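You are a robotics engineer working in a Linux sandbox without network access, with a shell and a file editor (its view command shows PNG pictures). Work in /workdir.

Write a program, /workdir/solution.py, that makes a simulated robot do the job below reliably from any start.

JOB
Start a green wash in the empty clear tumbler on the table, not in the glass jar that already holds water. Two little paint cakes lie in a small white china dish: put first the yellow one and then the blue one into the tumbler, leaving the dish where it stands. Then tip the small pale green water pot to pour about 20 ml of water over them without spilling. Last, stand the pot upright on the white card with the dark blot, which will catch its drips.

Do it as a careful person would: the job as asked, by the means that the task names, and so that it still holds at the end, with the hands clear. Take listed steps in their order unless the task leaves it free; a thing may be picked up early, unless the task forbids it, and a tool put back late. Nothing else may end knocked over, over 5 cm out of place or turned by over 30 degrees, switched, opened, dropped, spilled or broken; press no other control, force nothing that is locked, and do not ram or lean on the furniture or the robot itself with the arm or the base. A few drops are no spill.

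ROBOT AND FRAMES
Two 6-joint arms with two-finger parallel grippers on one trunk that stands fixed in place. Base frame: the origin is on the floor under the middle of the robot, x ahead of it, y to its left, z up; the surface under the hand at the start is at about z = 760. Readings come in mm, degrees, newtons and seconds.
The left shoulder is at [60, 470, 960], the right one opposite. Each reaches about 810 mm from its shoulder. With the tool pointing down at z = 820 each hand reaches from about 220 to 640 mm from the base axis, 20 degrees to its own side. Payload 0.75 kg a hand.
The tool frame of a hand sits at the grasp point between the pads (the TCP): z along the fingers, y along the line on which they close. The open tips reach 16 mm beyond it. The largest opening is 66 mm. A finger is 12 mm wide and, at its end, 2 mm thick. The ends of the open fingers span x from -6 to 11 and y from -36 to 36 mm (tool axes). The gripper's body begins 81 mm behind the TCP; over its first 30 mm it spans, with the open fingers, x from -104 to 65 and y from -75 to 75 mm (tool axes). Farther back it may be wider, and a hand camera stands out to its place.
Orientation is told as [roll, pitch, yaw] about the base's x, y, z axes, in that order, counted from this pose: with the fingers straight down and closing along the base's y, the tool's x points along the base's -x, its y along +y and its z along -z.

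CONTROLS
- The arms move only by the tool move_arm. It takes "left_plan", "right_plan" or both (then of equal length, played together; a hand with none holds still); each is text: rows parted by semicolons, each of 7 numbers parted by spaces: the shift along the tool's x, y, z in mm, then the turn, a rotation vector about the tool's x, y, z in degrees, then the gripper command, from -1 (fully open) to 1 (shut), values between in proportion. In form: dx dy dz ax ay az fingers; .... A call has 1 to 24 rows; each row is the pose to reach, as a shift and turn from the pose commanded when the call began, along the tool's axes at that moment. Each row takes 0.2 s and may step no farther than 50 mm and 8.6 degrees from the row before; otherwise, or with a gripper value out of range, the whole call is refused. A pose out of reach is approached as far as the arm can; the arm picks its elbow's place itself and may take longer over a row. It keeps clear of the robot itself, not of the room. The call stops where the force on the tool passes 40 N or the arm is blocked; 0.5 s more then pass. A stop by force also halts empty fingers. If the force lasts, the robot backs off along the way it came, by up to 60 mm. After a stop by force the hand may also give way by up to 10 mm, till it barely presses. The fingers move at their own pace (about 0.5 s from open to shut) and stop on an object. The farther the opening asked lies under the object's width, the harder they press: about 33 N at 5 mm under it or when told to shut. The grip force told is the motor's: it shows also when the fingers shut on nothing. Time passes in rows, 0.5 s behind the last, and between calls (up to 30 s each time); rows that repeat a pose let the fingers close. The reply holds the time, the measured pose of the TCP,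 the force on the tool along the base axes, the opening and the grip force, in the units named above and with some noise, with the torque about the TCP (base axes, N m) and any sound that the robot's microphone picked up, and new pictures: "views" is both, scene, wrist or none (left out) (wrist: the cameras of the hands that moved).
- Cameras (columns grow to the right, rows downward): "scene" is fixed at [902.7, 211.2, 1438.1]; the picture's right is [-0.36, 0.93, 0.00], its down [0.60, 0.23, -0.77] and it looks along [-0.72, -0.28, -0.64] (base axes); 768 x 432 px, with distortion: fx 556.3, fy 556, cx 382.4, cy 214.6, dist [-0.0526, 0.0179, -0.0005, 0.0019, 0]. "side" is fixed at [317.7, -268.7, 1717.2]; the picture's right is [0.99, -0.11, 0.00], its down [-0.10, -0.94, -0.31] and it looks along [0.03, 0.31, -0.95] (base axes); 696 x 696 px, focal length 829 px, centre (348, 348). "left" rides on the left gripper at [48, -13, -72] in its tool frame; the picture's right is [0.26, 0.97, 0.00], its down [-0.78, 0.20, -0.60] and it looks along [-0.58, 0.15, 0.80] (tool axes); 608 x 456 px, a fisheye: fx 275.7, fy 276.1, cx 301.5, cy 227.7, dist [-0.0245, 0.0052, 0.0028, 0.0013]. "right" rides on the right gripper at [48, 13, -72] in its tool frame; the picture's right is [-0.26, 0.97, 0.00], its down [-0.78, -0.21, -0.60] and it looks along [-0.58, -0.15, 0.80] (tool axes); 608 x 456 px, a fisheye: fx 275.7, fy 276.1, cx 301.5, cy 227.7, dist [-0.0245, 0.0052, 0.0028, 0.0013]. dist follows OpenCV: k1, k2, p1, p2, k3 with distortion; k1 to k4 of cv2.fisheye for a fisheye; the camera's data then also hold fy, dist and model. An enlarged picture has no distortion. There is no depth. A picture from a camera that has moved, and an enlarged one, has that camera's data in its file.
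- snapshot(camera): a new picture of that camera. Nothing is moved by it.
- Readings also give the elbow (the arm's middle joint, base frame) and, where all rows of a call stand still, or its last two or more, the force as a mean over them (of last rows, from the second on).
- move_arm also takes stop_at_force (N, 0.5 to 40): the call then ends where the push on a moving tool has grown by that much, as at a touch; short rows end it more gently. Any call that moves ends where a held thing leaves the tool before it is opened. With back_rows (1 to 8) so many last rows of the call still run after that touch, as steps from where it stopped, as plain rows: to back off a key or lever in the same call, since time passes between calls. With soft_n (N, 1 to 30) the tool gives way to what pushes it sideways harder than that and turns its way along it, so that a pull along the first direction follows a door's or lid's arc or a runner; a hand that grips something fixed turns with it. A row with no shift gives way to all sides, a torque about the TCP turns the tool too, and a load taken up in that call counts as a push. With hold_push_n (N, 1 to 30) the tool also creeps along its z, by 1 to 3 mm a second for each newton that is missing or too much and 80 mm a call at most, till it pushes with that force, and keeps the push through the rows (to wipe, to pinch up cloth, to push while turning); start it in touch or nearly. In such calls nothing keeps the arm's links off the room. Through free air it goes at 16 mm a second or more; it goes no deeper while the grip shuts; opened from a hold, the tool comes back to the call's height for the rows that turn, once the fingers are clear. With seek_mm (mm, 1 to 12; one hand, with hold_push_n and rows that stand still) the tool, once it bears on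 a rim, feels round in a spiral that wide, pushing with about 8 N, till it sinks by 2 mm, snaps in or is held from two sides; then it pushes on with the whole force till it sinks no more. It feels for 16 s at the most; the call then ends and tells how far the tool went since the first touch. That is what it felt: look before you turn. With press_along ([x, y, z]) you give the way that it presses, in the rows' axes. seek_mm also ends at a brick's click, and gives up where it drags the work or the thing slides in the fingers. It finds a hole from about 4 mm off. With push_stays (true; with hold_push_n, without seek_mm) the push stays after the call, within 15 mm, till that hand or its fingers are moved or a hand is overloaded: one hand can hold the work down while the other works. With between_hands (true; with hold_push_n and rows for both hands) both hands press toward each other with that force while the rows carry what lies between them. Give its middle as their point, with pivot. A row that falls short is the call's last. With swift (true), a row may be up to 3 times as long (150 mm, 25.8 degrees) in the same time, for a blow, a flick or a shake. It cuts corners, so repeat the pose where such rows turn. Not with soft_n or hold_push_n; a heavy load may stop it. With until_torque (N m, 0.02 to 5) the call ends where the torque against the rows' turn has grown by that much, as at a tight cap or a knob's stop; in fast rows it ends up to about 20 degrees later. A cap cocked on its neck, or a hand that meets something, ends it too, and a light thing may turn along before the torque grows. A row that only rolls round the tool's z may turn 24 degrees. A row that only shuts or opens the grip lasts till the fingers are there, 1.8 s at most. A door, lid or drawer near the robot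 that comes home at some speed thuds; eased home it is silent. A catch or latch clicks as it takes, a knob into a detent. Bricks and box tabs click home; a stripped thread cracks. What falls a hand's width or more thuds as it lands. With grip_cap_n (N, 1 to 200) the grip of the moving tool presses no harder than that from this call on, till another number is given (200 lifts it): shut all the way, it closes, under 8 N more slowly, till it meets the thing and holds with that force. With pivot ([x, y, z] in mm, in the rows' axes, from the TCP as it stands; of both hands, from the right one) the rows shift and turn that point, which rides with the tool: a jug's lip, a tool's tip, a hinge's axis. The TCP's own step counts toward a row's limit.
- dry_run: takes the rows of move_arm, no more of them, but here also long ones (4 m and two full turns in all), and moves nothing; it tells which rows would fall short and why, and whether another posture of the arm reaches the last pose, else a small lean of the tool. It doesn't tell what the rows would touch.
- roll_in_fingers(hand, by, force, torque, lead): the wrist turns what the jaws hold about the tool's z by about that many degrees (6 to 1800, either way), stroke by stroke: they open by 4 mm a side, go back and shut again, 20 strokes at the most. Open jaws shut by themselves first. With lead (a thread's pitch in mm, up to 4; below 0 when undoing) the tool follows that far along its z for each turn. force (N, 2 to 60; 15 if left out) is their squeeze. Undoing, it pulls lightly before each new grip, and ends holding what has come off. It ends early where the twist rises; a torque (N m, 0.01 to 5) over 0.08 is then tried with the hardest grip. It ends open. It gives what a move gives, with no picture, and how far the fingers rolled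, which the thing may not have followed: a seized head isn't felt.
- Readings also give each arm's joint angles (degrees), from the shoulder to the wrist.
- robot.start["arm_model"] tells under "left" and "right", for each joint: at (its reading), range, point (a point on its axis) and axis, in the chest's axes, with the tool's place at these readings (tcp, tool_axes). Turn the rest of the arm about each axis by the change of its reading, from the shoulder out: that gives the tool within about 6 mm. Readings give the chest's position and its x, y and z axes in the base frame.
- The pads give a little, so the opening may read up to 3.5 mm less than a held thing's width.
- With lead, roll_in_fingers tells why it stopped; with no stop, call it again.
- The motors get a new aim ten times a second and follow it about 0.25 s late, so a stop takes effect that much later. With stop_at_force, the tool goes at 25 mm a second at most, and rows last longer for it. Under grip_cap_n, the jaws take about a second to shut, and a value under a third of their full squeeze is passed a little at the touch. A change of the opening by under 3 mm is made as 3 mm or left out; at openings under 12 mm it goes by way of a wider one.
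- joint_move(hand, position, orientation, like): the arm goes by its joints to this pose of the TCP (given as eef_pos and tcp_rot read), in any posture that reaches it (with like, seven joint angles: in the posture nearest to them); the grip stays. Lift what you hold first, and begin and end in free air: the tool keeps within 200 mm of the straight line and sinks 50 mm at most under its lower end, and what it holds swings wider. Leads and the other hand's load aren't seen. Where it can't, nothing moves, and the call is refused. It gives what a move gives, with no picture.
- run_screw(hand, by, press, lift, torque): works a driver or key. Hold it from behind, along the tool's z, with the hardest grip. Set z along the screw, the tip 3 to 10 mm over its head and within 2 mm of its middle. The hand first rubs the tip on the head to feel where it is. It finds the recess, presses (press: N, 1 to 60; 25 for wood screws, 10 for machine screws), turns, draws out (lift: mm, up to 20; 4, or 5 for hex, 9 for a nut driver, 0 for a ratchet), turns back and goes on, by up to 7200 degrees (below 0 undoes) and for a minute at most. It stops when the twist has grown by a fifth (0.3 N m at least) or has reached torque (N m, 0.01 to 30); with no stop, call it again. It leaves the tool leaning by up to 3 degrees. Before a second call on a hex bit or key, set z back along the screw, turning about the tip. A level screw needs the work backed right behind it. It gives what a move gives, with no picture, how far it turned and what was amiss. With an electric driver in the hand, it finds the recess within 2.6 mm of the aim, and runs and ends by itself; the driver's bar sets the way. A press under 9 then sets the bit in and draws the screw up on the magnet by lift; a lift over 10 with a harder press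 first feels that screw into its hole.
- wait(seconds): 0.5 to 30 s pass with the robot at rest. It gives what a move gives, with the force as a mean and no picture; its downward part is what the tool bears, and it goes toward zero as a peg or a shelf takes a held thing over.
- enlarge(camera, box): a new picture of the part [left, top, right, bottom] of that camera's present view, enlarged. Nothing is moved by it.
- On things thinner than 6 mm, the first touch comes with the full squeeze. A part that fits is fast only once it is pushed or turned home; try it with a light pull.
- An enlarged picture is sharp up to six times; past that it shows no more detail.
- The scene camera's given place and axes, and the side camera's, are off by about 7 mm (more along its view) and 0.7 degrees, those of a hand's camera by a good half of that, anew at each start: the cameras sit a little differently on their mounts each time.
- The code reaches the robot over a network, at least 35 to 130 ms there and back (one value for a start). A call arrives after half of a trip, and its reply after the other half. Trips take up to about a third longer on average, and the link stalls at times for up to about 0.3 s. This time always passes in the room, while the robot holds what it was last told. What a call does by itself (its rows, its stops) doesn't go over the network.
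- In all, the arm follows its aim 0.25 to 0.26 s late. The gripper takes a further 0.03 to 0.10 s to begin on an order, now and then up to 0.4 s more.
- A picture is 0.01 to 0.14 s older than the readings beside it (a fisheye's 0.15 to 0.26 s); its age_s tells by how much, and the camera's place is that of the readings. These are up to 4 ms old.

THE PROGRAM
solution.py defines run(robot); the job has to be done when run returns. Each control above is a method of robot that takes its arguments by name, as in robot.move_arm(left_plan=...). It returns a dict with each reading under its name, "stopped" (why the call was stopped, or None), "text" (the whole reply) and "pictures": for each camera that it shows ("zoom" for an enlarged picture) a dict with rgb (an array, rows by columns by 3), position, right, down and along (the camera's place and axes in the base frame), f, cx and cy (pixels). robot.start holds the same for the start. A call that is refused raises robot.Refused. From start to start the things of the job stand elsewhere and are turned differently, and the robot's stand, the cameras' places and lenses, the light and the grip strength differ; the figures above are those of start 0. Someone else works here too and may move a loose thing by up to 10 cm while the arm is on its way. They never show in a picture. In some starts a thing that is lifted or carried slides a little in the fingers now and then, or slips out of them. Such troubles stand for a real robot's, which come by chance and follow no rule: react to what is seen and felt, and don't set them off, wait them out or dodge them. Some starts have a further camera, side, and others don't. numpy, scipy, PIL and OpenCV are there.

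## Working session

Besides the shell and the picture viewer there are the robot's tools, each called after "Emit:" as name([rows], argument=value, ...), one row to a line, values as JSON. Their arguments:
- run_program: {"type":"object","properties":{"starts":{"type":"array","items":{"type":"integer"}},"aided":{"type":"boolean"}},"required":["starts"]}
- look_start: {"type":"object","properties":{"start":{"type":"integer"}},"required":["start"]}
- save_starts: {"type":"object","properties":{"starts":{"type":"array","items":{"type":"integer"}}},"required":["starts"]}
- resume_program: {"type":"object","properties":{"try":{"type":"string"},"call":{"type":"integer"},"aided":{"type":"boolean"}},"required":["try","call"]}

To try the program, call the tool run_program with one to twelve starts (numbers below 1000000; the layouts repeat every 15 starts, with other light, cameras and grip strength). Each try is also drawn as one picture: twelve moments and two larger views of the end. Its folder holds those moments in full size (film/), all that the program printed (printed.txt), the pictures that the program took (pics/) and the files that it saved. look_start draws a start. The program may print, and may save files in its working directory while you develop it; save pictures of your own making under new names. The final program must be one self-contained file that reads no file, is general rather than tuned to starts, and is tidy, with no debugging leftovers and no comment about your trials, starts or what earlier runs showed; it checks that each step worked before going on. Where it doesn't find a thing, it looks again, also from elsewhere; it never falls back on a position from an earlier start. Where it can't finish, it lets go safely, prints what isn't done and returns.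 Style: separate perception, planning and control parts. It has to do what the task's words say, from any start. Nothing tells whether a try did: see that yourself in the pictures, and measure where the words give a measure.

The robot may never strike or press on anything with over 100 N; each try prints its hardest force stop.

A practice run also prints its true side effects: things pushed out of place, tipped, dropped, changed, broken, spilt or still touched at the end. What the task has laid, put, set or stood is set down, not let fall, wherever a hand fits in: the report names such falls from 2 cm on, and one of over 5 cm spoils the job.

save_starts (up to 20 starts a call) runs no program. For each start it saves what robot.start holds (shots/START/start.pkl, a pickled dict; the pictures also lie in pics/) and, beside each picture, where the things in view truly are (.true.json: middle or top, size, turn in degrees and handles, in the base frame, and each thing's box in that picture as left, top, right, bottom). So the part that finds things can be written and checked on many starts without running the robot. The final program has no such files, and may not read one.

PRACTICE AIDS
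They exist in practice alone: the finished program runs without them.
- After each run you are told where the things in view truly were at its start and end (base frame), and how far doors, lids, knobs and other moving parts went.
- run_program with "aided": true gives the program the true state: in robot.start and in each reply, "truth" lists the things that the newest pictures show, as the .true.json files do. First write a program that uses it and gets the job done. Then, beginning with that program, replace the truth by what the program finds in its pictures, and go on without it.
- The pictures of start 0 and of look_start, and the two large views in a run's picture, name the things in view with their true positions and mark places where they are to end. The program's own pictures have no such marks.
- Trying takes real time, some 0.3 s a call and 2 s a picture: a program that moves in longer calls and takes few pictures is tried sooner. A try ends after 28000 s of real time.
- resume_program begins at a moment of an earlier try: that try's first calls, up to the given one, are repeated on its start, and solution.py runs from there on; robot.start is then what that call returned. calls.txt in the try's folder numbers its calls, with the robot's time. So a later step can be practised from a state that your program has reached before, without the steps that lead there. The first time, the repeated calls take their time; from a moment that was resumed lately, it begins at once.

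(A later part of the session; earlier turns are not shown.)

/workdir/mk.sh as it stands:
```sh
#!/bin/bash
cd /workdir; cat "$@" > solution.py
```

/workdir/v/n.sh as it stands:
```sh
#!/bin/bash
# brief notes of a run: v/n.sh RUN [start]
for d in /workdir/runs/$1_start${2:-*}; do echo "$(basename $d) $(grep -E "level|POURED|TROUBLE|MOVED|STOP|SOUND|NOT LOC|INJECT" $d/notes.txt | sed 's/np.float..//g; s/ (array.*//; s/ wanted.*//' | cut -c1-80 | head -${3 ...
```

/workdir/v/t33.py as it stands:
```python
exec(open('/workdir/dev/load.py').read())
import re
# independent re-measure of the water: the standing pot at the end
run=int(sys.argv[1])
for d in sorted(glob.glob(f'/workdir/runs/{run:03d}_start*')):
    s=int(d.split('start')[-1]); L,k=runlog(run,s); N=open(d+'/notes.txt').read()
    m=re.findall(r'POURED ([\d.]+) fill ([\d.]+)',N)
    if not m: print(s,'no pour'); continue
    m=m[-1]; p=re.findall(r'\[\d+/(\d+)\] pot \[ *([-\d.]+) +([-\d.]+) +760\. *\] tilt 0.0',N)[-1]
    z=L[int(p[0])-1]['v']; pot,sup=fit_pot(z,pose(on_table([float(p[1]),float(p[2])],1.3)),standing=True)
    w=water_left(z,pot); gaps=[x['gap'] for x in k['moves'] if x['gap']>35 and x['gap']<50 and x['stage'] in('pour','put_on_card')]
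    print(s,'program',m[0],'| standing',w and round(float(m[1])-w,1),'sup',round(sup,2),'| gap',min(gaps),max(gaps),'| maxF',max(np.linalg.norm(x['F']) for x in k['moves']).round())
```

View /workdir/v/a.png

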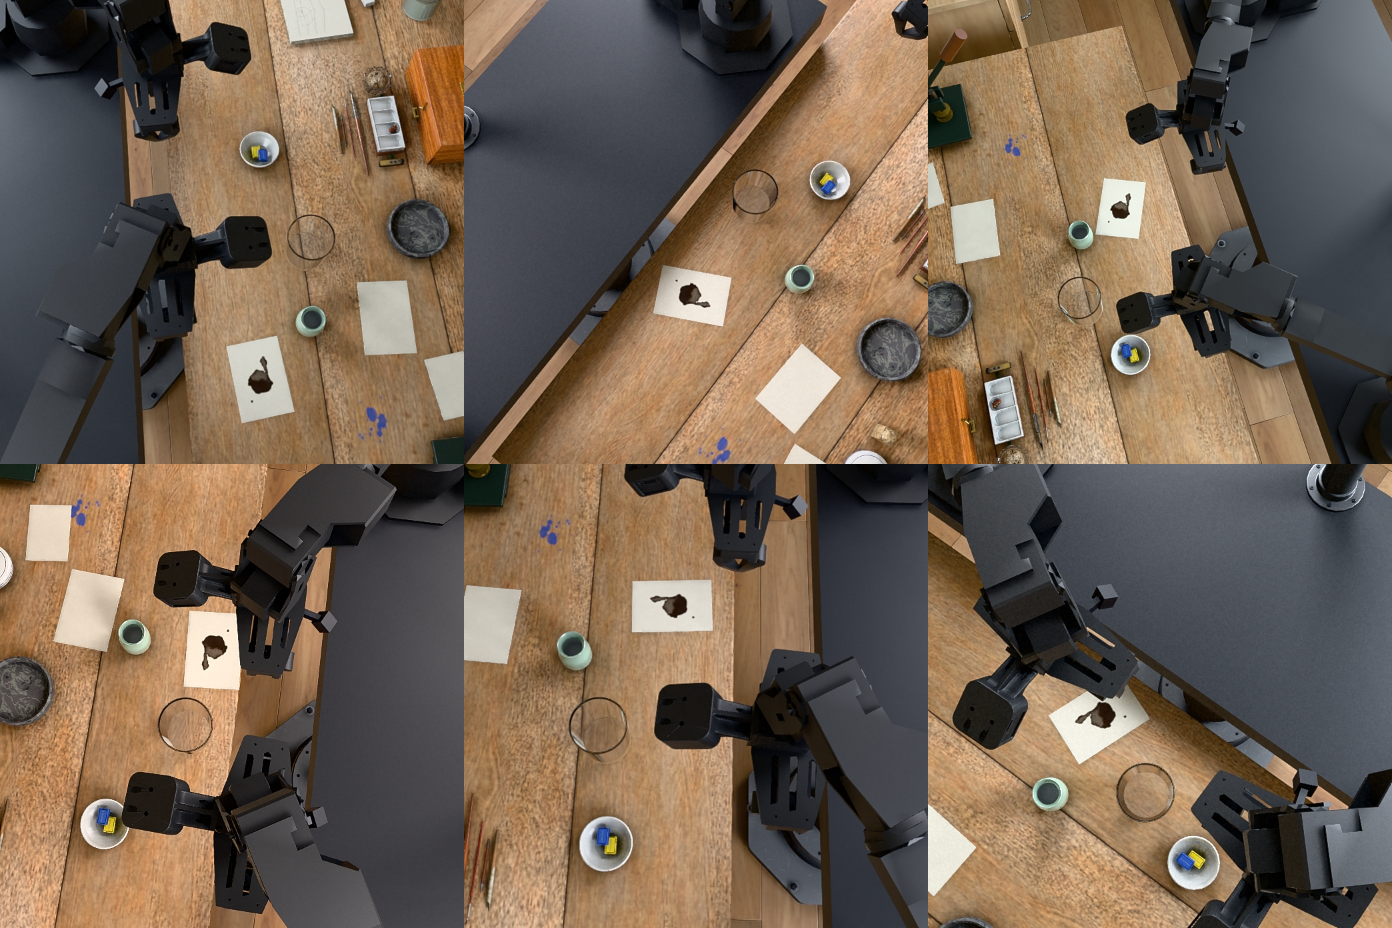

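Emit:
run_program(starts=[60,61,62,63,64,65,66,67,68,69,70,71])

```text
start 60: the program ran to its end; ended at 349 s after 187 calls; force stops 0; side effects: none; picture: runs/041_start60/film.png
truly, at the start (base frame, mm): lemon yellow cake middle [420.0, 201.0, 768.0], turned -90.0 degrees; spare rinsing glass middle [483.0, -3.0, 806.0], turned 97.0 degrees; cobalt blue cake middle [430.0, 190.0, 776.0], turned -92.0 degrees; celadon water pot middle [471.0, -132.0, 787.0], turned 164.0 degrees; blotted card middle [375.0, -214.0, 761.0], turned 96.0 degrees; china tinting dish middle [425.0, 200.0, 772.0], turned -90.0 degrees; quill pen middle [584.0, 239.0, 763.0], turned -91.0 degrees; trial card middle [607.0, -135.0, 761.0], turned -94.0 degrees; embosser lever middle [617.0, -410.0, 969.0], turned to -0.0 degrees (shut 0.0, open 50.0); brown pencil stub middle [596.0, 233.0, 762.0], turned -92.0 degrees; fine red brush middle [609.0, 239.0, 761.0], turned -91.0 degrees; dip pen middle [625.0, 228.0, 764.0], turned -90.0 degrees
truly, at the end (base frame, mm): lemon yellow cake middle [470.0, -16.0, 776.0], turned 169.0 degrees; spare rinsing glass middle [483.0, -3.0, 806.0], turned 97.0 degrees; cobalt blue cake middle [483.0, 10.0, 780.0], turned -37.0 degrees; celadon water pot middle [376.0, -212.0, 789.0], turned 165.0 degrees; blotted card middle [375.0, -214.0, 761.0], turned 95.0 degrees; embosser lever middle [617.0, -410.0, 969.0], turned to -0.0 degrees (shut 0.0, open 50.0); china tinting dish middle [425.0, 200.0, 772.0], turned -90.0 degrees; watercolour block middle [582.0, 535.0, 765.0], turned -87.0 degrees
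truly, parts that move: embosser lever turns from 0 (shut) to 50 (open) degrees: -0 at the start, -0 to -0 on the way, -0 at the end; right ribbon tab turns from 0 (shut) to 50 (open) degrees: -1 at the start, -1 to -1 on the way, -1 at the end; left ribbon tab turns from 0 (shut) to 50 (open) degrees: -0 at the start, -0 to -0 on the way, -0 at the end; embossing die slides from 0 (shut) to 12 (open) mm: 0 at the start, 0 to 0 on the way, 0 at the end
Done: both cakes and about 20 ml of water are in the tumbler, and the pot is on the card.

start 61: the program ran to its end; ended at 402 s after 219 calls; force stops 0; side effects: none; picture: runs/041_start61/film.png
truly, at the start (base frame, mm): lemon yellow cake middle [520.0, 201.0, 768.0], turned -90.0 degrees; spare rinsing glass middle [419.0, 74.0, 806.0], turned 163.0 degrees; cobalt blue cake middle [531.0, 190.0, 776.0], turned -92.0 degrees; celadon water pot middle [530.0, -172.0, 787.0], turned -67.0 degrees; blotted card middle [411.0, -115.0, 761.0], turned 119.0 degrees; china tinting dish middle [525.0, 200.0, 772.0], turned -90.0 degrees
truly, at the end (base frame, mm): lemon yellow cake middle [413.0, 78.0, 776.0], turned 132.0 degrees; spare rinsing glass middle [419.0, 74.0, 806.0], turned 164.0 degrees; cobalt blue cake middle [432.0, 61.0, 776.0], turned 130.0 degrees; celadon water pot middle [411.0, -114.0, 789.0], turned -56.0 degrees; blotted card middle [411.0, -115.0, 761.0], turned 119.0 degrees
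truly, parts that move: right ribbon tab turns from 0 (shut) to 50 (open) degrees: -1 at the start, -1 to -1 on the way, -1 at the end; supply drawer slides from 0 (shut) to 320 (open) mm: 0 at the start, 0 to 0 on the way, 0 at the end; embosser lever turns from 0 (shut) to 50 (open) degrees: -0 at the start, -0 to -0 on the way, -0 at the end; left ribbon tab turns from 0 (shut) to 50 (open) degrees: -0 at the start, -0 to -0 on the way, -0 at the end; embossing die slides from 0 (shut) to 12 (open) mm: 0 at the start, 0 to 0 on the way, 0 at the end
Trying again: the pot has slid too far in the fingers.
Done: both cakes and about 21 ml of water are in the tumbler, and the pot is on the card.

start 62: the program ran to its end; ended at 357 s after 186 calls; force stops 0; side effects: none; picture: runs/041_start62/film.png
truly, at the start (base frame, mm): lemon yellow cake middle [370.0, 151.0, 768.0], turned -90.0 degrees; spare rinsing glass middle [338.0, 45.0, 806.0], turned -76.0 degrees; cobalt blue cake middle [381.0, 140.0, 776.0], turned -92.0 degrees; celadon water pot middle [440.0, -54.0, 787.0], turned -117.0 degrees; blotted card middle [351.0, -229.0, 761.0], turned 147.0 degrees; china tinting dish middle [375.0, 150.0, 772.0], turned -90.0 degrees; quill pen middle [534.0, 189.0, 763.0], turned -91.0 degrees; brown pencil stub middle [546.0, 183.0, 762.0], turned -92.0 degrees; fine red brush middle [559.0, 189.0, 761.0], turned -91.0 degrees; trial card middle [579.0, -185.0, 761.0], turned -94.0 degrees; dip pen middle [575.0, 178.0, 764.0], turned -90.0 degrees; embosser lever middle [567.0, -460.0, 969.0], turned to -0.0 degrees (shut 0.0, open 50.0); slant palette middle [626.0, 183.0, 772.0], turned -90.0 degrees; gamboge lump middle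 [636.0, 170.0, 776.0], turned -90.0 degrees; wooden cover middle [625.0, 181.0, 763.0], turned -90.0 degrees; gilt ink stick middle [624.0, 103.0, 764.0], turned -90.0 degrees
truly, at the end (base frame, mm): lemon yellow cake middle [343.0, 53.0, 780.0], turned -44.0 degrees; spare rinsing glass middle [338.0, 45.0, 806.0], turned -76.0 degrees; cobalt blue cake middle [329.0, 62.0, 780.0], turned -142.0 degrees; celadon water pot middle [352.0, -229.0, 789.0], turned -112.0 degrees; blotted card middle [351.0, -229.0, 761.0], turned 147.0 degrees; embosser lever middle [567.0, -460.0, 969.0], turned to -0.0 degrees (shut 0.0, open 50.0); watercolour block middle [532.0, 485.0, 765.0], turned -87.0 degrees; mop brush middle [485.0, 720.0, 765.0], turned 88.0 degrees; embossing die middle [632.0, -460.0, 817.0], slid to 0.0 (shut 0.0, open 12.0)
truly, parts that move: embosser lever turns from 0 (shut) to 50 (open) degrees: -0 at the start, -0 to -0 on the way, -0 at the end; right ribbon tab turns from 0 (shut) to 50 (open) degrees: -1 at the start, -1 to -1 on the way, -1 at the end; embossing die slides from 0 (shut) to 12 (open) mm: 0 at the start, 0 to 0 on the way, 0 at the end; left ribbon tab turns from 0 (shut) to 50 (open) degrees: -0 at the start, -0 to -0 on the way, -0 at the end
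Done: both cakes and about 21 ml of water are in the tumbler, and the pot is on the card.

start 63: the program ran to its end; ended at 319 s after 177 calls; force stops 0; side effects: none; picture: runs/041_start63/film.png
truly, at the start (base frame, mm): lemon yellow cake middle [370.0, 351.0, 768.0], turned -90.0 degrees; spare rinsing glass middle [286.0, 230.0, 806.0], turned -23.0 degrees; cobalt blue cake middle [380.0, 340.0, 776.0], turned -92.0 degrees; celadon water pot middle [438.0, 167.0, 787.0], turned 112.0 degrees; blotted card middle [304.0, 30.0, 761.0], turned 27.0 degrees; embosser lever middle [567.0, -260.0, 969.0], turned to -0.0 degrees (shut 0.0, open 50.0); china tinting dish middle [375.0, 350.0, 772.0], turned -90.0 degrees
truly, at the end (base frame, mm): spare rinsing glass middle [286.0, 230.0, 806.0], turned -23.0 degrees; celadon water pot middle [305.0, 28.0, 789.0], turned 94.0 degrees; blotted card middle [304.0, 30.0, 761.0], turned 27.0 degrees; china tinting dish middle [375.0, 350.0, 772.0], turned -90.0 degrees; embosser lever middle [567.0, -260.0, 969.0], turned to -0.0 degrees (shut 0.0, open 50.0); quill pen middle [534.0, 389.0, 763.0], turned -91.0 degrees; brown pencil stub middle [546.0, 383.0, 762.0], turned -92.0 degrees; fine red brush middle [559.0, 389.0, 761.0], turned -91.0 degrees; dip pen middle [575.0, 378.0, 764.0], turned -90.0 degrees
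truly, parts that move: embosser lever turns from 0 (shut) to 50 (open) degrees: -0 at the start, -0 to -0 on the way, -0 at the end; right ribbon tab turns from 0 (shut) to 50 (open) degrees: -1 at the start, -1 to -1 on the way, -1 at the end; embossing die slides from 0 (shut) to 12 (open) mm: 0 at the start, 0 to 0 on the way, 0 at the end; left ribbon tab turns from 0 (shut) to 50 (open) degrees: -0 at the start, -0 to -0 on the way, -0 at the end
Done: both cakes and about 19 ml of water are in the tumbler, and the pot is on the card.

start 64: the program ran to its end; ended at 441 s after 227 calls; force stops 0; side effects: none; picture: runs/041_start64/film.png
truly, at the start (base frame, mm): lemon yellow cake middle [470.0, 201.0, 768.0], turned -90.0 degrees; spare rinsing glass middle [539.0, 85.0, 806.0], turned 69.0 degrees; cobalt blue cake middle [481.0, 190.0, 776.0], turned -92.0 degrees; celadon water pot middle [511.0, -57.0, 787.0], turned -82.0 degrees; blotted card middle [417.0, -103.0, 761.0], turned -112.0 degrees; china tinting dish middle [475.0, 200.0, 772.0], turned -90.0 degrees; quill pen middle [634.0, 239.0, 763.0], turned -91.0 degrees
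truly, at the end (base frame, mm): lemon yellow cake middle [542.0, 80.0, 776.0], turned 152.0 degrees; spare rinsing glass middle [539.0, 85.0, 806.0], turned 69.0 degrees; cobalt blue cake middle [528.0, 99.0, 776.0], turned 62.0 degrees; celadon water pot middle [420.0, -103.0, 789.0], turned -83.0 degrees; blotted card middle [417.0, -103.0, 761.0], turned -112.0 degrees; embosser lever middle [667.0, -410.0, 969.0], turned to -0.0 degrees (shut 0.0, open 50.0)
truly, parts that move: right ribbon tab turns from 0 (shut) to 50 (open) degrees: -1 at the start, -1 to -1 on the way, -1 at the end; embosser lever turns from 0 (shut) to 50 (open) degrees: -0 at the start, -0 to -0 on the way, -0 at the end; embossing die slides from 0 (shut) to 12 (open) mm: 0 at the start, 0 to 0 on the way, 0 at the end; left ribbon tab turns from 0 (shut) to 50 (open) degrees: -0 at the start, -0 to -0 on the way, -0 at the end; brass hook turns from 0 (shut) to 80 (open) degrees: -0 at the start, -0 to -0 on the way, -0 at the end; brass drawer pull turns from 0 (shut) to 85 (open) degrees: 0 at the start, 0 to 0 on the way, 0 at the end
Trying again: the left arm was stopped: stopped in row 5 (left hand): the held thing left the tool; the commanded pose is now the measured one.
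Done: both cakes and about 20 ml of water are in the tumbler, and the pot is on the card.

start 65: the program ran to its end; ended at 363 s after 195 calls; force stops 0; side effects: none; picture: runs/041_start65/film.png
truly, at the start (base frame, mm): lemon yellow cake middle [420.0, 201.0, 768.0], turned -90.0 degrees; spare rinsing glass middle [493.0, 3.0, 806.0], turned -166.0 degrees; cobalt blue cake middle [431.0, 190.0, 776.0], turned -92.0 degrees; celadon water pot middle [488.0, -94.0, 787.0], turned -113.0 degrees; blotted card middle [371.0, -165.0, 761.0], turned -111.0 degrees; china tinting dish middle [425.0, 200.0, 772.0], turned -90.0 degrees; quill pen middle [584.0, 239.0, 763.0], turned -91.0 degrees; brown pencil stub middle [596.0, 233.0, 762.0], turned -92.0 degrees; fine red brush middle [609.0, 239.0, 761.0], turned -91.0 degrees; dip pen middle [625.0, 228.0, 764.0], turned -90.0 degrees
truly, at the end (base frame, mm): lemon yellow cake middle [505.0, -11.0, 780.0], turned -119.0 degrees; spare rinsing glass middle [493.0, 3.0, 806.0], turned -166.0 degrees; cobalt blue cake middle [485.0, -2.0, 776.0], turned -153.0 degrees; celadon water pot middle [371.0, -164.0, 789.0], turned -110.0 degrees; blotted card middle [371.0, -165.0, 761.0], turned -111.0 degrees; embosser lever middle [617.0, -410.0, 969.0], turned to -0.0 degrees (shut 0.0, open 50.0); watercolour block middle [582.0, 535.0, 765.0], turned -87.0 degrees; china tinting dish middle [425.0, 200.0, 772.0], turned -90.0 degrees
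truly, parts that move: right ribbon tab turns from 0 (shut) to 50 (open) degrees: -1 at the start, -1 to -1 on the way, -1 at the end; embosser lever turns from 0 (shut) to 50 (open) degrees: -0 at the start, -0 to -0 on the way, -0 at the end; embossing die slides from 0 (shut) to 12 (open) mm: 0 at the start, 0 to 0 on the way, 0 at the end; left ribbon tab turns from 0 (shut) to 50 (open) degrees: -0 at the start, -0 to -0 on the way, -0 at the end; brass hook turns from 0 (shut) to 80 (open) degrees: -0 at the start, -0 to -0 on the way, -0 at the end
Done: both cakes and about 20 ml of water are in the tumbler, and the pot is on the card.

start 66: the program ran to its end; ended at 346 s after 189 calls; force stops 0; side effects: none; picture: runs/041_start66/film.png
truly, at the start (base frame, mm): lemon yellow cake middle [420.0, 201.0, 768.0], turned -90.0 degrees; spare rinsing glass middle [451.0, 80.0, 806.0], turned 120.0 degrees; cobalt blue cake middle [430.0, 190.0, 776.0], turned -92.0 degrees; celadon water pot middle [492.0, -29.0, 787.0], turned -84.0 degrees; blotted card middle [343.0, -131.0, 761.0], turned 143.0 degrees; china tinting dish middle [425.0, 200.0, 772.0], turned -90.0 degrees
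truly, at the end (base frame, mm): lemon yellow cake middle [446.0, 86.0, 776.0], turned -48.0 degrees; spare rinsing glass middle [451.0, 80.0, 806.0], turned 120.0 degrees; cobalt blue cake middle [435.0, 69.0, 776.0], turned 116.0 degrees; celadon water pot middle [341.0, -130.0, 789.0], turned -84.0 degrees; blotted card middle [343.0, -131.0, 761.0], turned 143.0 degrees; embosser lever middle [617.0, -410.0, 969.0], turned to -0.0 degrees (shut 0.0, open 50.0); china tinting dish middle [425.0, 200.0, 772.0], turned -90.0 degrees; watercolour block middle [582.0, 535.0, 765.0], turned -87.0 degrees
truly, parts that move: right ribbon tab turns from 0 (shut) to 50 (open) degrees: -1 at the start, -1 to -1 on the way, -1 at the end; embosser lever turns from 0 (shut) to 50 (open) degrees: -0 at the start, -0 to -0 on the way, -0 at the end; embossing die slides from 0 (shut) to 12 (open) mm: 0 at the start, 0 to 0 on the way, 0 at the end; left ribbon tab turns from 0 (shut) to 50 (open) degrees: -0 at the start, -0 to -0 on the way, -0 at the end; brass hook turns from 0 (shut) to 80 (open) degrees: -0 at the start, -0 to -0 on the way, -0 at the end
Done: both cakes and about 20 ml of water are in the tumbler, and the pot is on the card.

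start 67: the program ran to its end; ended at 351 s after 191 calls; force stops 0; side effects: none; picture: runs/041_start67/film.png
truly, at the start (base frame, mm): lemon yellow cake middle [420.0, 201.0, 768.0], turned -90.0 degrees; spare rinsing glass middle [484.0, 50.0, 806.0], turned -140.0 degrees; cobalt blue cake middle [430.0, 190.0, 776.0], turned -92.0 degrees; celadon water pot middle [489.0, -167.0, 787.0], turned -155.0 degrees; blotted card middle [320.0, -171.0, 761.0], turned -129.0 degrees; china tinting dish middle [425.0, 200.0, 772.0], turned -90.0 degrees; quill pen middle [584.0, 239.0, 763.0], turned -91.0 degrees; brown pencil stub middle [596.0, 233.0, 762.0], turned -92.0 degrees; fine red brush middle [609.0, 239.0, 761.0], turned -91.0 degrees; dip pen middle [625.0, 228.0, 764.0], turned -90.0 degrees; trial card middle [600.0, -135.0, 761.0], turned -94.0 degrees
truly, at the end (base frame, mm): lemon yellow cake middle [468.0, 57.0, 776.0], turned 134.0 degrees; spare rinsing glass middle [484.0, 50.0, 806.0], turned -139.0 degrees; cobalt blue cake middle [490.0, 47.0, 780.0], turned 151.0 degrees; celadon water pot middle [322.0, -171.0, 789.0], turned -140.0 degrees; blotted card middle [320.0, -171.0, 761.0], turned -130.0 degrees; embosser lever middle [617.0, -410.0, 969.0], turned to -0.0 degrees (shut 0.0, open 50.0); china tinting dish middle [425.0, 200.0, 772.0], turned -90.0 degrees; watercolour block middle [582.0, 535.0, 765.0], turned -87.0 degrees
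truly, parts that move: right ribbon tab turns from 0 (shut) to 50 (open) degrees: -1 at the start, -1 to -1 on the way, -1 at the end; embosser lever turns from 0 (shut) to 50 (open) degrees: -0 at the start, -0 to -0 on the way, -0 at the end; embossing die slides from 0 (shut) to 12 (open) mm: 0 at the start, 0 to 0 on the way, 0 at the end; left ribbon tab turns from 0 (shut) to 50 (open) degrees: -0 at the start, -0 to -0 on the way, -0 at the end
Done: both cakes and about 22 ml of water are in the tumbler, and the pot is on the card.

start 68: the program ran to its end; ended at 373 s after 194 calls; force stops 0; side effects: none; picture: runs/041_start68/film.png
truly, at the start (base frame, mm): lemon yellow cake middle [470.0, 151.0, 768.0], turned -90.0 degrees; spare rinsing glass middle [370.0, -6.0, 806.0], turned 5.0 degrees; cobalt blue cake middle [481.0, 140.0, 776.0], turned -92.0 degrees; celadon water pot middle [475.0, -142.0, 787.0], turned -93.0 degrees; blotted card middle [349.0, -144.0, 761.0], turned 94.0 degrees; china tinting dish middle [475.0, 150.0, 772.0], turned -90.0 degrees; trial card middle [561.0, -185.0, 761.0], turned -94.0 degrees; supply drawer middle [532.0, -150.0, 665.0], slid to 0.0 (shut 0.0, open 320.0)
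truly, at the end (base frame, mm): lemon yellow cake middle [366.0, -2.0, 776.0], turned 122.0 degrees; spare rinsing glass middle [370.0, -6.0, 806.0], turned 5.0 degrees; cobalt blue cake middle [367.0, -10.0, 784.0], turned -172.0 degrees; celadon water pot middle [351.0, -144.0, 789.0], turned -70.0 degrees; blotted card middle [349.0, -144.0, 761.0], turned 94.0 degrees; embosser lever middle [667.0, -460.0, 969.0], turned to -0.0 degrees (shut 0.0, open 50.0)
truly, parts that move: supply drawer slides from 0 (shut) to 320 (open) mm: 0 at the start, 0 to 0 on the way, 0 at the end; embosser lever turns from 0 (shut) to 50 (open) degrees: -0 at the start, -0 to -0 on the way, -0 at the end; left ribbon tab turns from 0 (shut) to 50 (open) degrees: -0 at the start, -0 to -0 on the way, -0 at the end; right ribbon tab turns from 0 (shut) to 50 (open) degrees: -1 at the start, -1 to -1 on the way, -1 at the end; brass hook turns from 0 (shut) to 80 (open) degrees: -0 at the start, -0 to -0 on the way, -0 at the end; embossing die slides from 0 (shut) to 12 (open) mm: 0 at the start, 0 to 0 on the way, 0 at the end
Done: both cakes and about 21 ml of water are in the tumbler, and the pot is on the card.

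start 69: the program ran to its end; ended at 377 s after 194 calls; force stops 0; side effects: none; picture: runs/041_start69/film.png
truly, at the start (base frame, mm): lemon yellow cake middle [470.0, 151.0, 768.0], turned -90.0 degrees; spare rinsing glass middle [400.0, -14.0, 806.0], turned -40.0 degrees; cobalt blue cake middle [481.0, 140.0, 776.0], turned -92.0 degrees; celadon water pot middle [479.0, -122.0, 787.0], turned 24.0 degrees; blotted card middle [372.0, -177.0, 761.0], turned 60.0 degrees; china tinting dish middle [475.0, 150.0, 772.0], turned -90.0 degrees; trial card middle [590.0, -185.0, 761.0], turned -94.0 degrees
truly, at the end (base frame, mm): lemon yellow cake middle [401.0, 7.0, 784.0], turned -70.0 degrees; spare rinsing glass middle [400.0, -14.0, 806.0], turned -40.0 degrees; cobalt blue cake middle [384.0, -13.0, 780.0], turned -89.0 degrees; celadon water pot middle [372.0, -177.0, 789.0], turned 43.0 degrees; blotted card middle [372.0, -177.0, 761.0], turned 60.0 degrees; embosser lever middle [667.0, -460.0, 969.0], turned to -0.0 degrees (shut 0.0, open 50.0)
truly, parts that move: embosser lever turns from 0 (shut) to 50 (open) degrees: -0 at the start, -0 to -0 on the way, -0 at the end; left ribbon tab turns from 0 (shut) to 50 (open) degrees: -0 at the start, -0 to -0 on the way, -0 at the end; right ribbon tab turns from 0 (shut) to 50 (open) degrees: -1 at the start, -1 to -1 on the way, -1 at the end
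Done: both cakes and about 21 ml of water are in the tumbler, and the pot is on the card.

start 70: the program ran to its end; ended at 375 s after 191 calls; force stops 0; side effects: none; picture: runs/041_start70/film.png
truly, at the start (base frame, mm): lemon yellow cake middle [520.0, 201.0, 768.0], turned -90.0 degrees; spare rinsing glass middle [407.0, 10.0, 806.0], turned -27.0 degrees; cobalt blue cake middle [530.0, 190.0, 776.0], turned -92.0 degrees; celadon water pot middle [536.0, -143.0, 787.0], turned 55.0 degrees; blotted card middle [403.0, -120.0, 761.0], turned -171.0 degrees; china tinting dish middle [525.0, 200.0, 772.0], turned -90.0 degrees; trial card middle [665.0, -165.0, 761.0], turned -94.0 degrees
truly, at the end (base frame, mm): lemon yellow cake middle [404.0, 12.0, 776.0], turned 127.0 degrees; spare rinsing glass middle [407.0, 10.0, 806.0], turned -26.0 degrees; cobalt blue cake middle [407.0, 12.0, 784.0], turned 128.0 degrees; celadon water pot middle [405.0, -117.0, 789.0], turned 84.0 degrees; blotted card middle [403.0, -120.0, 761.0], turned -172.0 degrees
truly, parts that move: right ribbon tab turns from 0 (shut) to 50 (open) degrees: -1 at the start, -1 to -1 on the way, -1 at the end; embosser lever turns from 0 (shut) to 50 (open) degrees: -0 at the start, -0 to -0 on the way, -0 at the end; left ribbon tab turns from 0 (shut) to 50 (open) degrees: -0 at the start, -0 to -0 on the way, -0 at the end; embossing die slides from 0 (shut) to 12 (open) mm: 0 at the start, 0 to 0 on the way, 0 at the end
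Done: both cakes and about 21 ml of water are in the tumbler, and the pot is on the card.

start 71: the program ran to its end; ended at 364 s after 192 calls; force stops 0; side effects: none; picture: runs/041_start71/film.png
truly, at the start (base frame, mm): lemon yellow cake middle [470.0, 151.0, 768.0], turned -90.0 degrees; spare rinsing glass middle [487.0, -1.0, 806.0], turned 67.0 degrees; cobalt blue cake middle [480.0, 140.0, 776.0], turned -92.0 degrees; celadon water pot middle [542.0, -132.0, 787.0], turned -138.0 degrees; blotted card middle [399.0, -224.0, 761.0], turned 3.0 degrees; china tinting dish middle [475.0, 150.0, 772.0], turned -90.0 degrees; quill pen middle [634.0, 189.0, 763.0], turned -91.0 degrees; brown pencil stub middle [646.0, 183.0, 762.0], turned -92.0 degrees; fine red brush middle [659.0, 189.0, 761.0], turned -91.0 degrees
truly, at the end (base frame, mm): lemon yellow cake middle [500.0, -12.0, 776.0], turned -157.0 degrees; spare rinsing glass middle [487.0, -1.0, 806.0], turned 67.0 degrees; cobalt blue cake middle [502.0, -12.0, 784.0], turned 117.0 degrees; celadon water pot middle [401.0, -224.0, 789.0], turned -124.0 degrees; blotted card middle [400.0, -224.0, 761.0], turned 3.0 degrees; embosser lever middle [667.0, -460.0, 969.0], turned to -0.0 degrees (shut 0.0, open 50.0)
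truly, parts that move: right ribbon tab turns from 0 (shut) to 50 (open) degrees: -1 at the start, -1 to -1 on the way, -1 at the end; embosser lever turns from 0 (shut) to 50 (open) degrees: -0 at the start, -0 to -0 on the way, -0 at the end; left ribbon tab turns from 0 (shut) to 50 (open) degrees: -0 at the start, -0 to -0 on the way, -0 at the end; embossing die slides from 0 (shut) to 12 (open) mm: 0 at the start, 0 to 0 on the way, 0 at the end
Done: both cakes and about 20 ml of water are in the tumbler, and the pot is on the card.
```

```bash
cd /workdir && python3 v/t33.py 41; v/n.sh 041 64 30; v/n.sh 041 61 30; grep -n "STOP" -B6 -A22 runs/041_start64/notes.txt | cut -c1-170
```

```text
60 program 19.65 | standing 19.6 sup 0.83 | gap 46.0 46.0 | maxF 36.0
61 program 20.57 | standing 20.2 sup 0.85 | gap 38.8 46.4 | maxF 32.0
62 program 20.85 | standing 20.8 sup 0.8 | gap 45.9 46.4 | maxF 28.0
63 program 19.21 | standing 19.2 sup 0.81 | gap 46.2 46.9 | maxF 21.0
64 program 20.29 | standing 20.2 sup 0.76 | gap 46.2 46.2 | maxF 37.0
65 program 20.28 | standing 20.0 sup 0.78 | gap 46.7 47.1 | maxF 37.0
66 program 19.7 | standing 19.9 sup 0.84 | gap 46.2 46.9 | maxF 31.0
67 program 21.68 | standing 21.6 sup 0.73 | gap 46.4 46.8 | maxF 38.0
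68 program 20.66 | standing 20.6 sup 0.82 | gap 45.8 46.1 | maxF 30.0
69 program 20.59 | standing 20.3 sup 0.73 | gap 46.2 46.6 | maxF 34.0
70 program 21.01 | standing 20.6 sup 0.72 | gap 45.8 46.0 | maxF 36.0
71 program 19.84 | standing 20.0 sup 0.71 | gap 45.8 46.4 | maxF 35.0
041_start64 [90/43] STOP stopped in row 5 (left hand): the held thing left the tool; the com;[90/43] SOUND heard: thud;[90/43] TROUBLE the left arm was stopped: stopped in row 5 (left hand): the held;[124/65] level 33.65 0;[148/87] level 13.36 0;[148/87] POURED 20.29 fill 33.65 tilt 78.12 hb 3.97;
041_start61 [98/53] level 35.54 0;[111/63] TROUBLE the pot has slid too far in the fingers;[117/67] level 35.39 0;[137/89] level 14.82 0;[137/89] POURED 20.57 fill 35.39 tilt 75.9 hb 4.14;
70-[83/43] glide [547.94 221.96 771.16] miss [-0.59  0.46 -0.13] 0.13 F [22.9, -11.4, -5.3]
71-[84/43] glide [547.51 221.93 762.17] miss [-2.53  2.09 -1.56] 0.84 F [-9.5, 3.7, 4.5]
72-[85/43] glide [547.51 221.93 762.17] miss [ 1.59 -0.55  3.78] 0.61 F [2.5, -1.5, -6.5]
73-[86/43] shut 14.7 tips [549.86 220.86 767.06]
74-[87/43] glide [549.86 220.86 782.06] miss [ 1.72 -0.98 -0.48] 0.5 F [2.5, -1.2, -8.1]
75-[88/43] plan release [542.62  78.14 814.71] x [-0.77  0.62 -0.16] z [ 0.12 -0.1  -0.99]
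76:[90/43] STOP stopped in row 5 (left hand): the held thing left the tool; the commanded pose is now the measured one
77-[90/43] SOUND heard: thud
78-[90/43] TROUBLE the left arm was stopped: stopped in row 5 (left hand): the held thing left the tool; the commanded pose is now the measured one
79-[92/43] open 0.0 tips [544.88 136.52 887.4 ]
80-[93/43] open 65.5 tips [544.32 137.03 886.1 ]
81-[93/43] RECOVERED
82-[95/46] spots blue [array([636.3 , 176.39])]
83-[99/52] cake blue [636.58 174.94 769.16] long [ 0.74  0.67 -0.03] up [ 0.31 -0.3   0.9 ] 0
84-[99/52] cake yellow None 0
85-[99/52] plan grip [636.59 174.94 769.45] x [-0.6   0.63 -0.5 ] z [ 0.32 -0.39 -0.87] 24.0
86-[102/53] glide [629.65 183.5  788.49] miss [-2.21  0.53 -1.86] 0.22 F [3.5, -1.4, 5.3]
87-[103/55] cake blue [637.62 174.57 766.89] long [ 0.74  0.68 -0.01] up [ 0.29 -0.3   0.91] 0
88-[103/55] cake yellow None 0
89-[104/55] glide [634.79 178.08 775.12] miss [-1.32  1.51 -0.09] 0.25 F [-17.4, 8.5, 4.1]
90-[105/55] glide [634.79 178.08 775.12] miss [ 0.83 -0.32  0.63] 0.35 F [-20.5, 9.3, 3.6]
91-[106/55] glide [637.63 174.58 767.33] miss [ 0.13 -0.67 -0.38] 0.32 F [-20.1, 8.6, 4.2]
92-[107/55] shut 22.8 tips [638.86 174.05 767.16]
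93-[108/55] glide [638.86 174.05 782.16] miss [-2.77  0.19 -3.83] 0.61 F [-1.2, 0.6, -8.0]
94-[109/55] plan release [543.21  78.62 819.9 ] x [-0.77  0.62 -0.16] z [ 0.12 -0.1  -0.99]
95-[111/58] rim dark_line [539.27  81.94] 38.6 0.95
96-[111/58] plan release [543.23  78.75 819.9 ] x [-0.77  0.62 -0.16] z [ 0.12 -0.1  -0.99]
97-[112/58] glide [537.25  83.56 868.35] miss [0.98 0.69 6.33] 0.22 F [12.5, -9.9, -0.4]
98-[113/59] rim dark_line [539.33  81.8 ] 38.73 0.91
```

View /workdir/runs/041_start64/film.png

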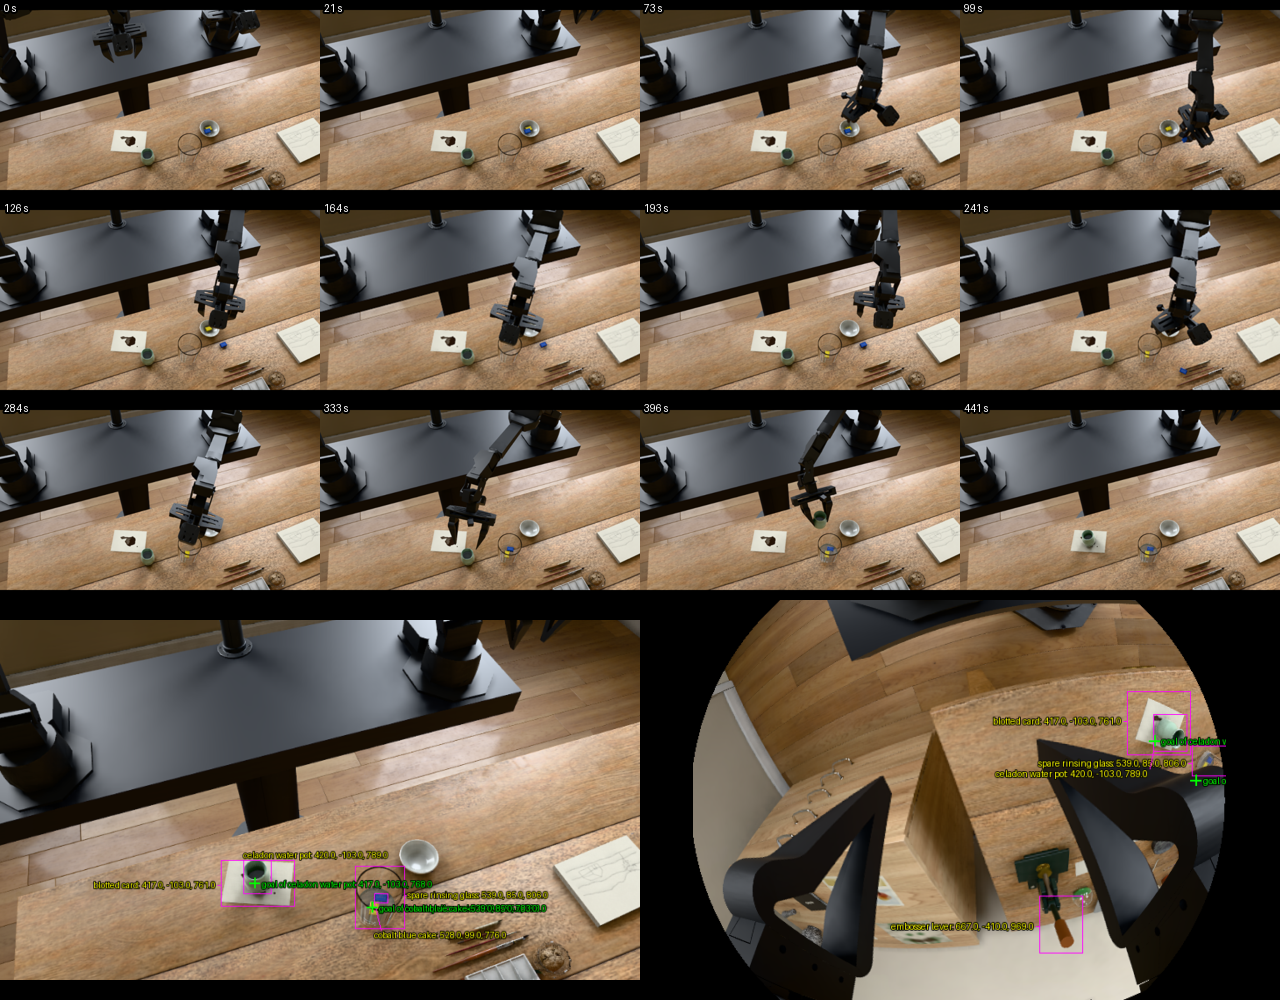

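```bash
cd /workdir && cp -r src old/src_041; for r in 036 037 038 039 040 041; do grep -H "MOVED" runs/${r}_start*/notes.txt 2>/dev/null | sed 's/notes.txt//' | cut -c1-110; done | head -50; grep -l "someone\|Someone\|moved" runs/0*/printed.txt | wc -l
```

```text
runs/036_start14/:[160/122] MOVED pot [283.85 -88.59] [257.85 -95.59]
runs/036_start2/:[38/21] MOVED tumbler [338.    44.99] [255.    13.99]
runs/037_start25/:[144/80] MOVED card [ 398.64 -120.92] [ 421.64 -117.92]
runs/037_start28/:[122/58] MOVED pot [450.71  -9.89] [ 468.71 -106.89]
runs/037_start29/:[135/90] MOVED card [285.12 -86.66] [ 279.12 -104.66]
runs/040_start45/:[77/43] MOVED tumbler [453.76  87.11] [483.76  -2.89]
runs/040_start46/:[54/25] MOVED tumbler [351.01  13.02] [421.01  73.02]
runs/040_start46/:[105/52] MOVED pot [502.33 -92.5 ] [ 529.33 -172.5 ]
runs/040_start46/:[131/76] MOVED card [ 361.01 -190.96] [ 411.01 -110.96]
runs/040_start47/:[83/40] MOVED tumbler [352.55  34.82] [337.55  44.82]
runs/040_start47/:[103/52] MOVED pot [ 510.17 -114.37] [441.17 -50.37]
runs/040_start50/:[15/11] MOVED tumbler [409.01  29.06] [499.01  -0.94]
runs/040_start50/:[69/39] MOVED pot [462.98 -67.9 ] [492.98 -98.9 ]
runs/040_start50/:[113/71] MOVED tumbler [510.17  -9.39] [498.17  -0.39]
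runs/040_start52/:[35/16] MOVED dish [442.46 212.36] [425.46 201.36]
runs/040_start52/:[116/67] MOVED card [ 406.27 -143.44] [ 315.27 -172.44]
runs/040_start53/:[38/16] MOVED dish [434.97 212.41] [472.97 154.41]
runs/040_start53/:[109/56] MOVED tumbler [410.97 -34.39] [369.97  -4.39]
runs/040_start54/:[15/11] MOVED pot [ 459.93 -213.53] [ 478.93 -124.53]
runs/040_start54/:[15/11] MOVED card [ 315.32 -234.62] [ 375.32 -173.62]
runs/040_start54/:[54/28] MOVED tumbler [425.68   9.3 ] [399.68 -16.7 ]
runs/040_start57/:[12/5] MOVED dish [498. 148.] [473. 149.]
runs/040_start57/:[104/56] MOVED pot [437.02 -68.37] [463.02 -46.37]
runs/040_start57/:[119/69] MOVED tumbler [375.36  56.48] [355.36  76.48]
11
```

```bash
cd /workdir && ./mk.sh src/*.py dev/dbg.py dev/inj2.py && python3 -c "import solution"
```

```text
(no output)
```

Emit:
run_program(starts=[45,47,53,54,57])

```text
start 45: the program ran to its end; ended at 384 s after 187 calls; force stops 0; side effects: none; picture: runs/042_start45/film.png
truly, at the start (base frame, mm): lemon yellow cake middle [420.0, 201.0, 768.0], turned -90.0 degrees; spare rinsing glass middle [483.0, -3.0, 806.0], turned 97.0 degrees; cobalt blue cake middle [430.0, 190.0, 776.0], turned -92.0 degrees; celadon water pot middle [471.0, -132.0, 787.0], turned 164.0 degrees; blotted card middle [375.0, -214.0, 761.0], turned 96.0 degrees; china tinting dish middle [425.0, 200.0, 772.0], turned -90.0 degrees; embosser lever middle [617.0, -410.0, 969.0], turned to -0.0 degrees (shut 0.0, open 50.0); trial card middle [607.0, -135.0, 761.0], turned -94.0 degrees
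truly, at the end (base frame, mm): lemon yellow cake middle [497.0, -10.0, 776.0], turned -47.0 degrees; spare rinsing glass middle [483.0, -3.0, 806.0], turned 97.0 degrees; cobalt blue cake middle [474.0, -11.0, 784.0], turned -58.0 degrees; celadon water pot middle [374.0, -210.0, 789.0], turned 165.0 degrees; blotted card middle [375.0, -214.0, 761.0], turned 95.0 degrees; embosser lever middle [617.0, -410.0, 969.0], turned to -0.0 degrees (shut 0.0, open 50.0); china tinting dish middle [425.0, 200.0, 772.0], turned -90.0 degrees
truly, parts that move: embosser lever turns from 0 (shut) to 50 (open) degrees: -0 at the start, -0 to -0 on the way, -0 at the end; embossing die slides from 0 (shut) to 12 (open) mm: 0 at the start, 0 to 0 on the way, 0 at the end; brass hook turns from 0 (shut) to 80 (open) degrees: -0 at the start, -0 to -0 on the way, -0 at the end; left ribbon tab turns from 0 (shut) to 50 (open) degrees: -0 at the start, -0 to -0 on the way, -0 at the end; right ribbon tab turns from 0 (shut) to 50 (open) degrees: -1 at the start, -1 to -1 on the way, -1 at the end; brass drawer pull turns from 0 (shut) to 85 (open) degrees: 0 at the start, 0 to 0 on the way, 0 at the end
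Trying again: the dish has been moved.
Done: both cakes and about 20 ml of water are in the tumbler, and the pot is on the card.

start 47: the program ran to its end; ended at 409 s after 191 calls; force stops 0; side effects: none; picture: runs/042_start47/film.png
truly, at the start (base frame, mm): lemon yellow cake middle [370.0, 151.0, 768.0], turned -90.0 degrees; spare rinsing glass middle [338.0, 45.0, 806.0], turned -76.0 degrees; cobalt blue cake middle [380.0, 140.0, 776.0], turned -92.0 degrees; celadon water pot middle [440.0, -54.0, 787.0], turned -117.0 degrees; blotted card middle [351.0, -229.0, 761.0], turned 147.0 degrees; china tinting dish middle [375.0, 150.0, 772.0], turned -90.0 degrees; quill pen middle [534.0, 189.0, 763.0], turned -91.0 degrees; brown pencil stub middle [546.0, 183.0, 762.0], turned -92.0 degrees; fine red brush middle [559.0, 189.0, 761.0], turned -91.0 degrees; dip pen middle [575.0, 178.0, 764.0], turned -90.0 degrees; natural sponge middle [625.0, 275.0, 779.0]; slant palette middle [626.0, 183.0, 772.0], turned -90.0 degrees; cut glass dish middle [625.0, 278.0, 774.0], turned -90.0 degrees; gamboge lump middle [636.0, 170.0, 776.0], turned -90.0 degrees; wooden cover middle [625.0, 181.0, 763.0], turned -90.0 degrees; right ribbon tab middle [628.0, 116.0, 763.0], turned to -1.0 degrees (shut 0.0, open 50.0)
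truly, at the end (base frame, mm): lemon yellow cake middle [334.0, 49.0, 776.0], turned -56.0 degrees; spare rinsing glass middle [338.0, 45.0, 806.0], turned -76.0 degrees; cobalt blue cake middle [333.0, 48.0, 784.0], turned 124.0 degrees; celadon water pot middle [350.0, -228.0, 789.0], turned -114.0 degrees; blotted card middle [351.0, -229.0, 761.0], turned 147.0 degrees; embosser lever middle [567.0, -460.0, 969.0], turned to -0.0 degrees (shut 0.0, open 50.0); watercolour block middle [532.0, 485.0, 765.0], turned -87.0 degrees; mop brush middle [485.0, 720.0, 765.0], turned 88.0 degrees; embossing die middle [632.0, -460.0, 817.0], slid to 0.0 (shut 0.0, open 12.0)
truly, parts that move: right ribbon tab turns from 0 (shut) to 50 (open) degrees: -1 at the start, -1 to -1 on the way, -1 at the end; embosser lever turns from 0 (shut) to 50 (open) degrees: -0 at the start, -0 to -0 on the way, -0 at the end; embossing die slides from 0 (shut) to 12 (open) mm: 0 at the start, 0 to 0 on the way, 0 at the end; left ribbon tab turns from 0 (shut) to 50 (open) degrees: -0 at the start, -0 to -0 on the way, -0 at the end; brass hook turns from 0 (shut) to 80 (open) degrees: -0 at the start, -0 to -0 on the way, -0 at the end
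Trying again: the tumbler has been moved.
Trying again: the pot has been moved.
Done: both cakes and about 21 ml of water are in the tumbler, and the pot is on the card.

start 53: the program ran to its end; ended at 429 s after 207 calls; force stops 0; side effects: none; picture: runs/042_start53/film.png
truly, at the start (base frame, mm): lemon yellow cake middle [470.0, 151.0, 768.0], turned -90.0 degrees; spare rinsing glass middle [370.0, -6.0, 806.0], turned 5.0 degrees; cobalt blue cake middle [480.0, 140.0, 776.0], turned -92.0 degrees; celadon water pot middle [475.0, -142.0, 787.0], turned -93.0 degrees; blotted card middle [349.0, -144.0, 761.0], turned 94.0 degrees; china tinting dish middle [475.0, 150.0, 772.0], turned -90.0 degrees; quill pen middle [634.0, 189.0, 763.0], turned -91.0 degrees; brown pencil stub middle [646.0, 183.0, 762.0], turned -92.0 degrees; fine red brush middle [659.0, 189.0, 761.0], turned -91.0 degrees
truly, at the end (base frame, mm): lemon yellow cake middle [367.0, -2.0, 776.0], turned 123.0 degrees; spare rinsing glass middle [370.0, -6.0, 806.0], turned 5.0 degrees; cobalt blue cake middle [384.0, -26.0, 784.0], turned 20.0 degrees; celadon water pot middle [348.0, -143.0, 789.0], turned -109.0 degrees; blotted card middle [348.0, -144.0, 761.0], turned 94.0 degrees; embosser lever middle [667.0, -460.0, 969.0], turned to -0.0 degrees (shut 0.0, open 50.0)
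truly, parts that move: right ribbon tab turns from 0 (shut) to 50 (open) degrees: -1 at the start, -1 to -1 on the way, -1 at the end; embosser lever turns from 0 (shut) to 50 (open) degrees: -0 at the start, -0 to -0 on the way, -0 at the end; embossing die slides from 0 (shut) to 12 (open) mm: 0 at the start, 0 to 0 on the way, 0 at the end
Trying again: the right arm was stopped: stopped in row 8 (right hand): the held thing left the tool; the commanded pose is now the measured one.
Trying again: the right arm was stopped: stopped in row 4 (right hand): the held thing left the tool; the commanded pose is now the measured one.
Trying again: the tumbler has been moved.
Done: both cakes and about 20 ml of water are in the tumbler, and the pot is on the card.

start 54: the program ran to its end; ended at 445 s after 229 calls; force stops 0; side effects: none; picture: runs/042_start54/film.png
truly, at the start (base frame, mm): lemon yellow cake middle [470.0, 151.0, 768.0], turned -90.0 degrees; spare rinsing glass middle [400.0, -14.0, 806.0], turned -40.0 degrees; cobalt blue cake middle [480.0, 140.0, 776.0], turned -92.0 degrees; celadon water pot middle [479.0, -122.0, 787.0], turned 24.0 degrees; blotted card middle [372.0, -177.0, 761.0], turned 60.0 degrees; china tinting dish middle [475.0, 150.0, 772.0], turned -90.0 degrees; trial card middle [590.0, -185.0, 761.0], turned -94.0 degrees; supply drawer middle [532.0, -150.0, 665.0], slid to 0.0 (shut 0.0, open 320.0)
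truly, at the end (base frame, mm): lemon yellow cake middle [399.0, -11.0, 776.0], turned 150.0 degrees; spare rinsing glass middle [400.0, -14.0, 806.0], turned -40.0 degrees; cobalt blue cake middle [420.0, -13.0, 780.0], turned 94.0 degrees; celadon water pot middle [371.0, -179.0, 789.0], turned 49.0 degrees; blotted card middle [372.0, -177.0, 761.0], turned 60.0 degrees; embosser lever middle [667.0, -460.0, 969.0], turned to -0.0 degrees (shut 0.0, open 50.0)
truly, parts that move: supply drawer slides from 0 (shut) to 320 (open) mm: 0 at the start, 0 to 0 on the way, 0 at the end; right ribbon tab turns from 0 (shut) to 50 (open) degrees: -1 at the start, -1 to -1 on the way, -1 at the end; embosser lever turns from 0 (shut) to 50 (open) degrees: -0 at the start, -0 to -0 on the way, -0 at the end; left ribbon tab turns from 0 (shut) to 50 (open) degrees: -0 at the start, -0 to -0 on the way, -0 at the end
Trying again: the tumbler has been moved.
Trying again: the pot has slid too far in the fingers.
Done: both cakes and about 19 ml of water are in the tumbler, and the pot is on the card.

start 57: the program ran to its end; ended at 405 s after 202 calls; force stops 0; side effects: none; picture: runs/042_start57/film.png
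truly, at the start (base frame, mm): lemon yellow cake middle [470.0, 151.0, 768.0], turned -90.0 degrees; spare rinsing glass middle [354.0, 78.0, 806.0], turned 122.0 degrees; cobalt blue cake middle [480.0, 140.0, 776.0], turned -92.0 degrees; celadon water pot middle [461.0, -47.0, 787.0], turned -78.0 degrees; blotted card middle [395.0, -182.0, 761.0], turned -162.0 degrees; china tinting dish middle [475.0, 150.0, 772.0], turned -90.0 degrees; trial card middle [586.0, -185.0, 761.0], turned -94.0 degrees; quill pen middle [634.0, 189.0, 763.0], turned -91.0 degrees; brown pencil stub middle [646.0, 183.0, 762.0], turned -92.0 degrees
truly, at the end (base frame, mm): lemon yellow cake middle [351.0, 81.0, 776.0], turned 127.0 degrees; spare rinsing glass middle [354.0, 78.0, 806.0], turned 122.0 degrees; cobalt blue cake middle [363.0, 67.0, 781.0], turned 127.0 degrees; celadon water pot middle [394.0, -181.0, 789.0], turned -75.0 degrees; blotted card middle [395.0, -182.0, 761.0], turned -162.0 degrees; embosser lever middle [667.0, -460.0, 969.0], turned to -0.0 degrees (shut 0.0, open 50.0)
truly, parts that move: right ribbon tab turns from 0 (shut) to 50 (open) degrees: -1 at the start, -1 to -1 on the way, -1 at the end; embosser lever turns from 0 (shut) to 50 (open) degrees: -0 at the start, -0 to -0 on the way, -0 at the end; left ribbon tab turns from 0 (shut) to 50 (open) degrees: -0 at the start, -0 to -0 on the way, -0 at the end; embossing die slides from 0 (shut) to 12 (open) mm: 0 at the start, 0 to 0 on the way, 0 at the end
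Trying again: the pot has been moved.
Done: both cakes and about 20 ml of water are in the tumbler, and the pot is on the card.
```

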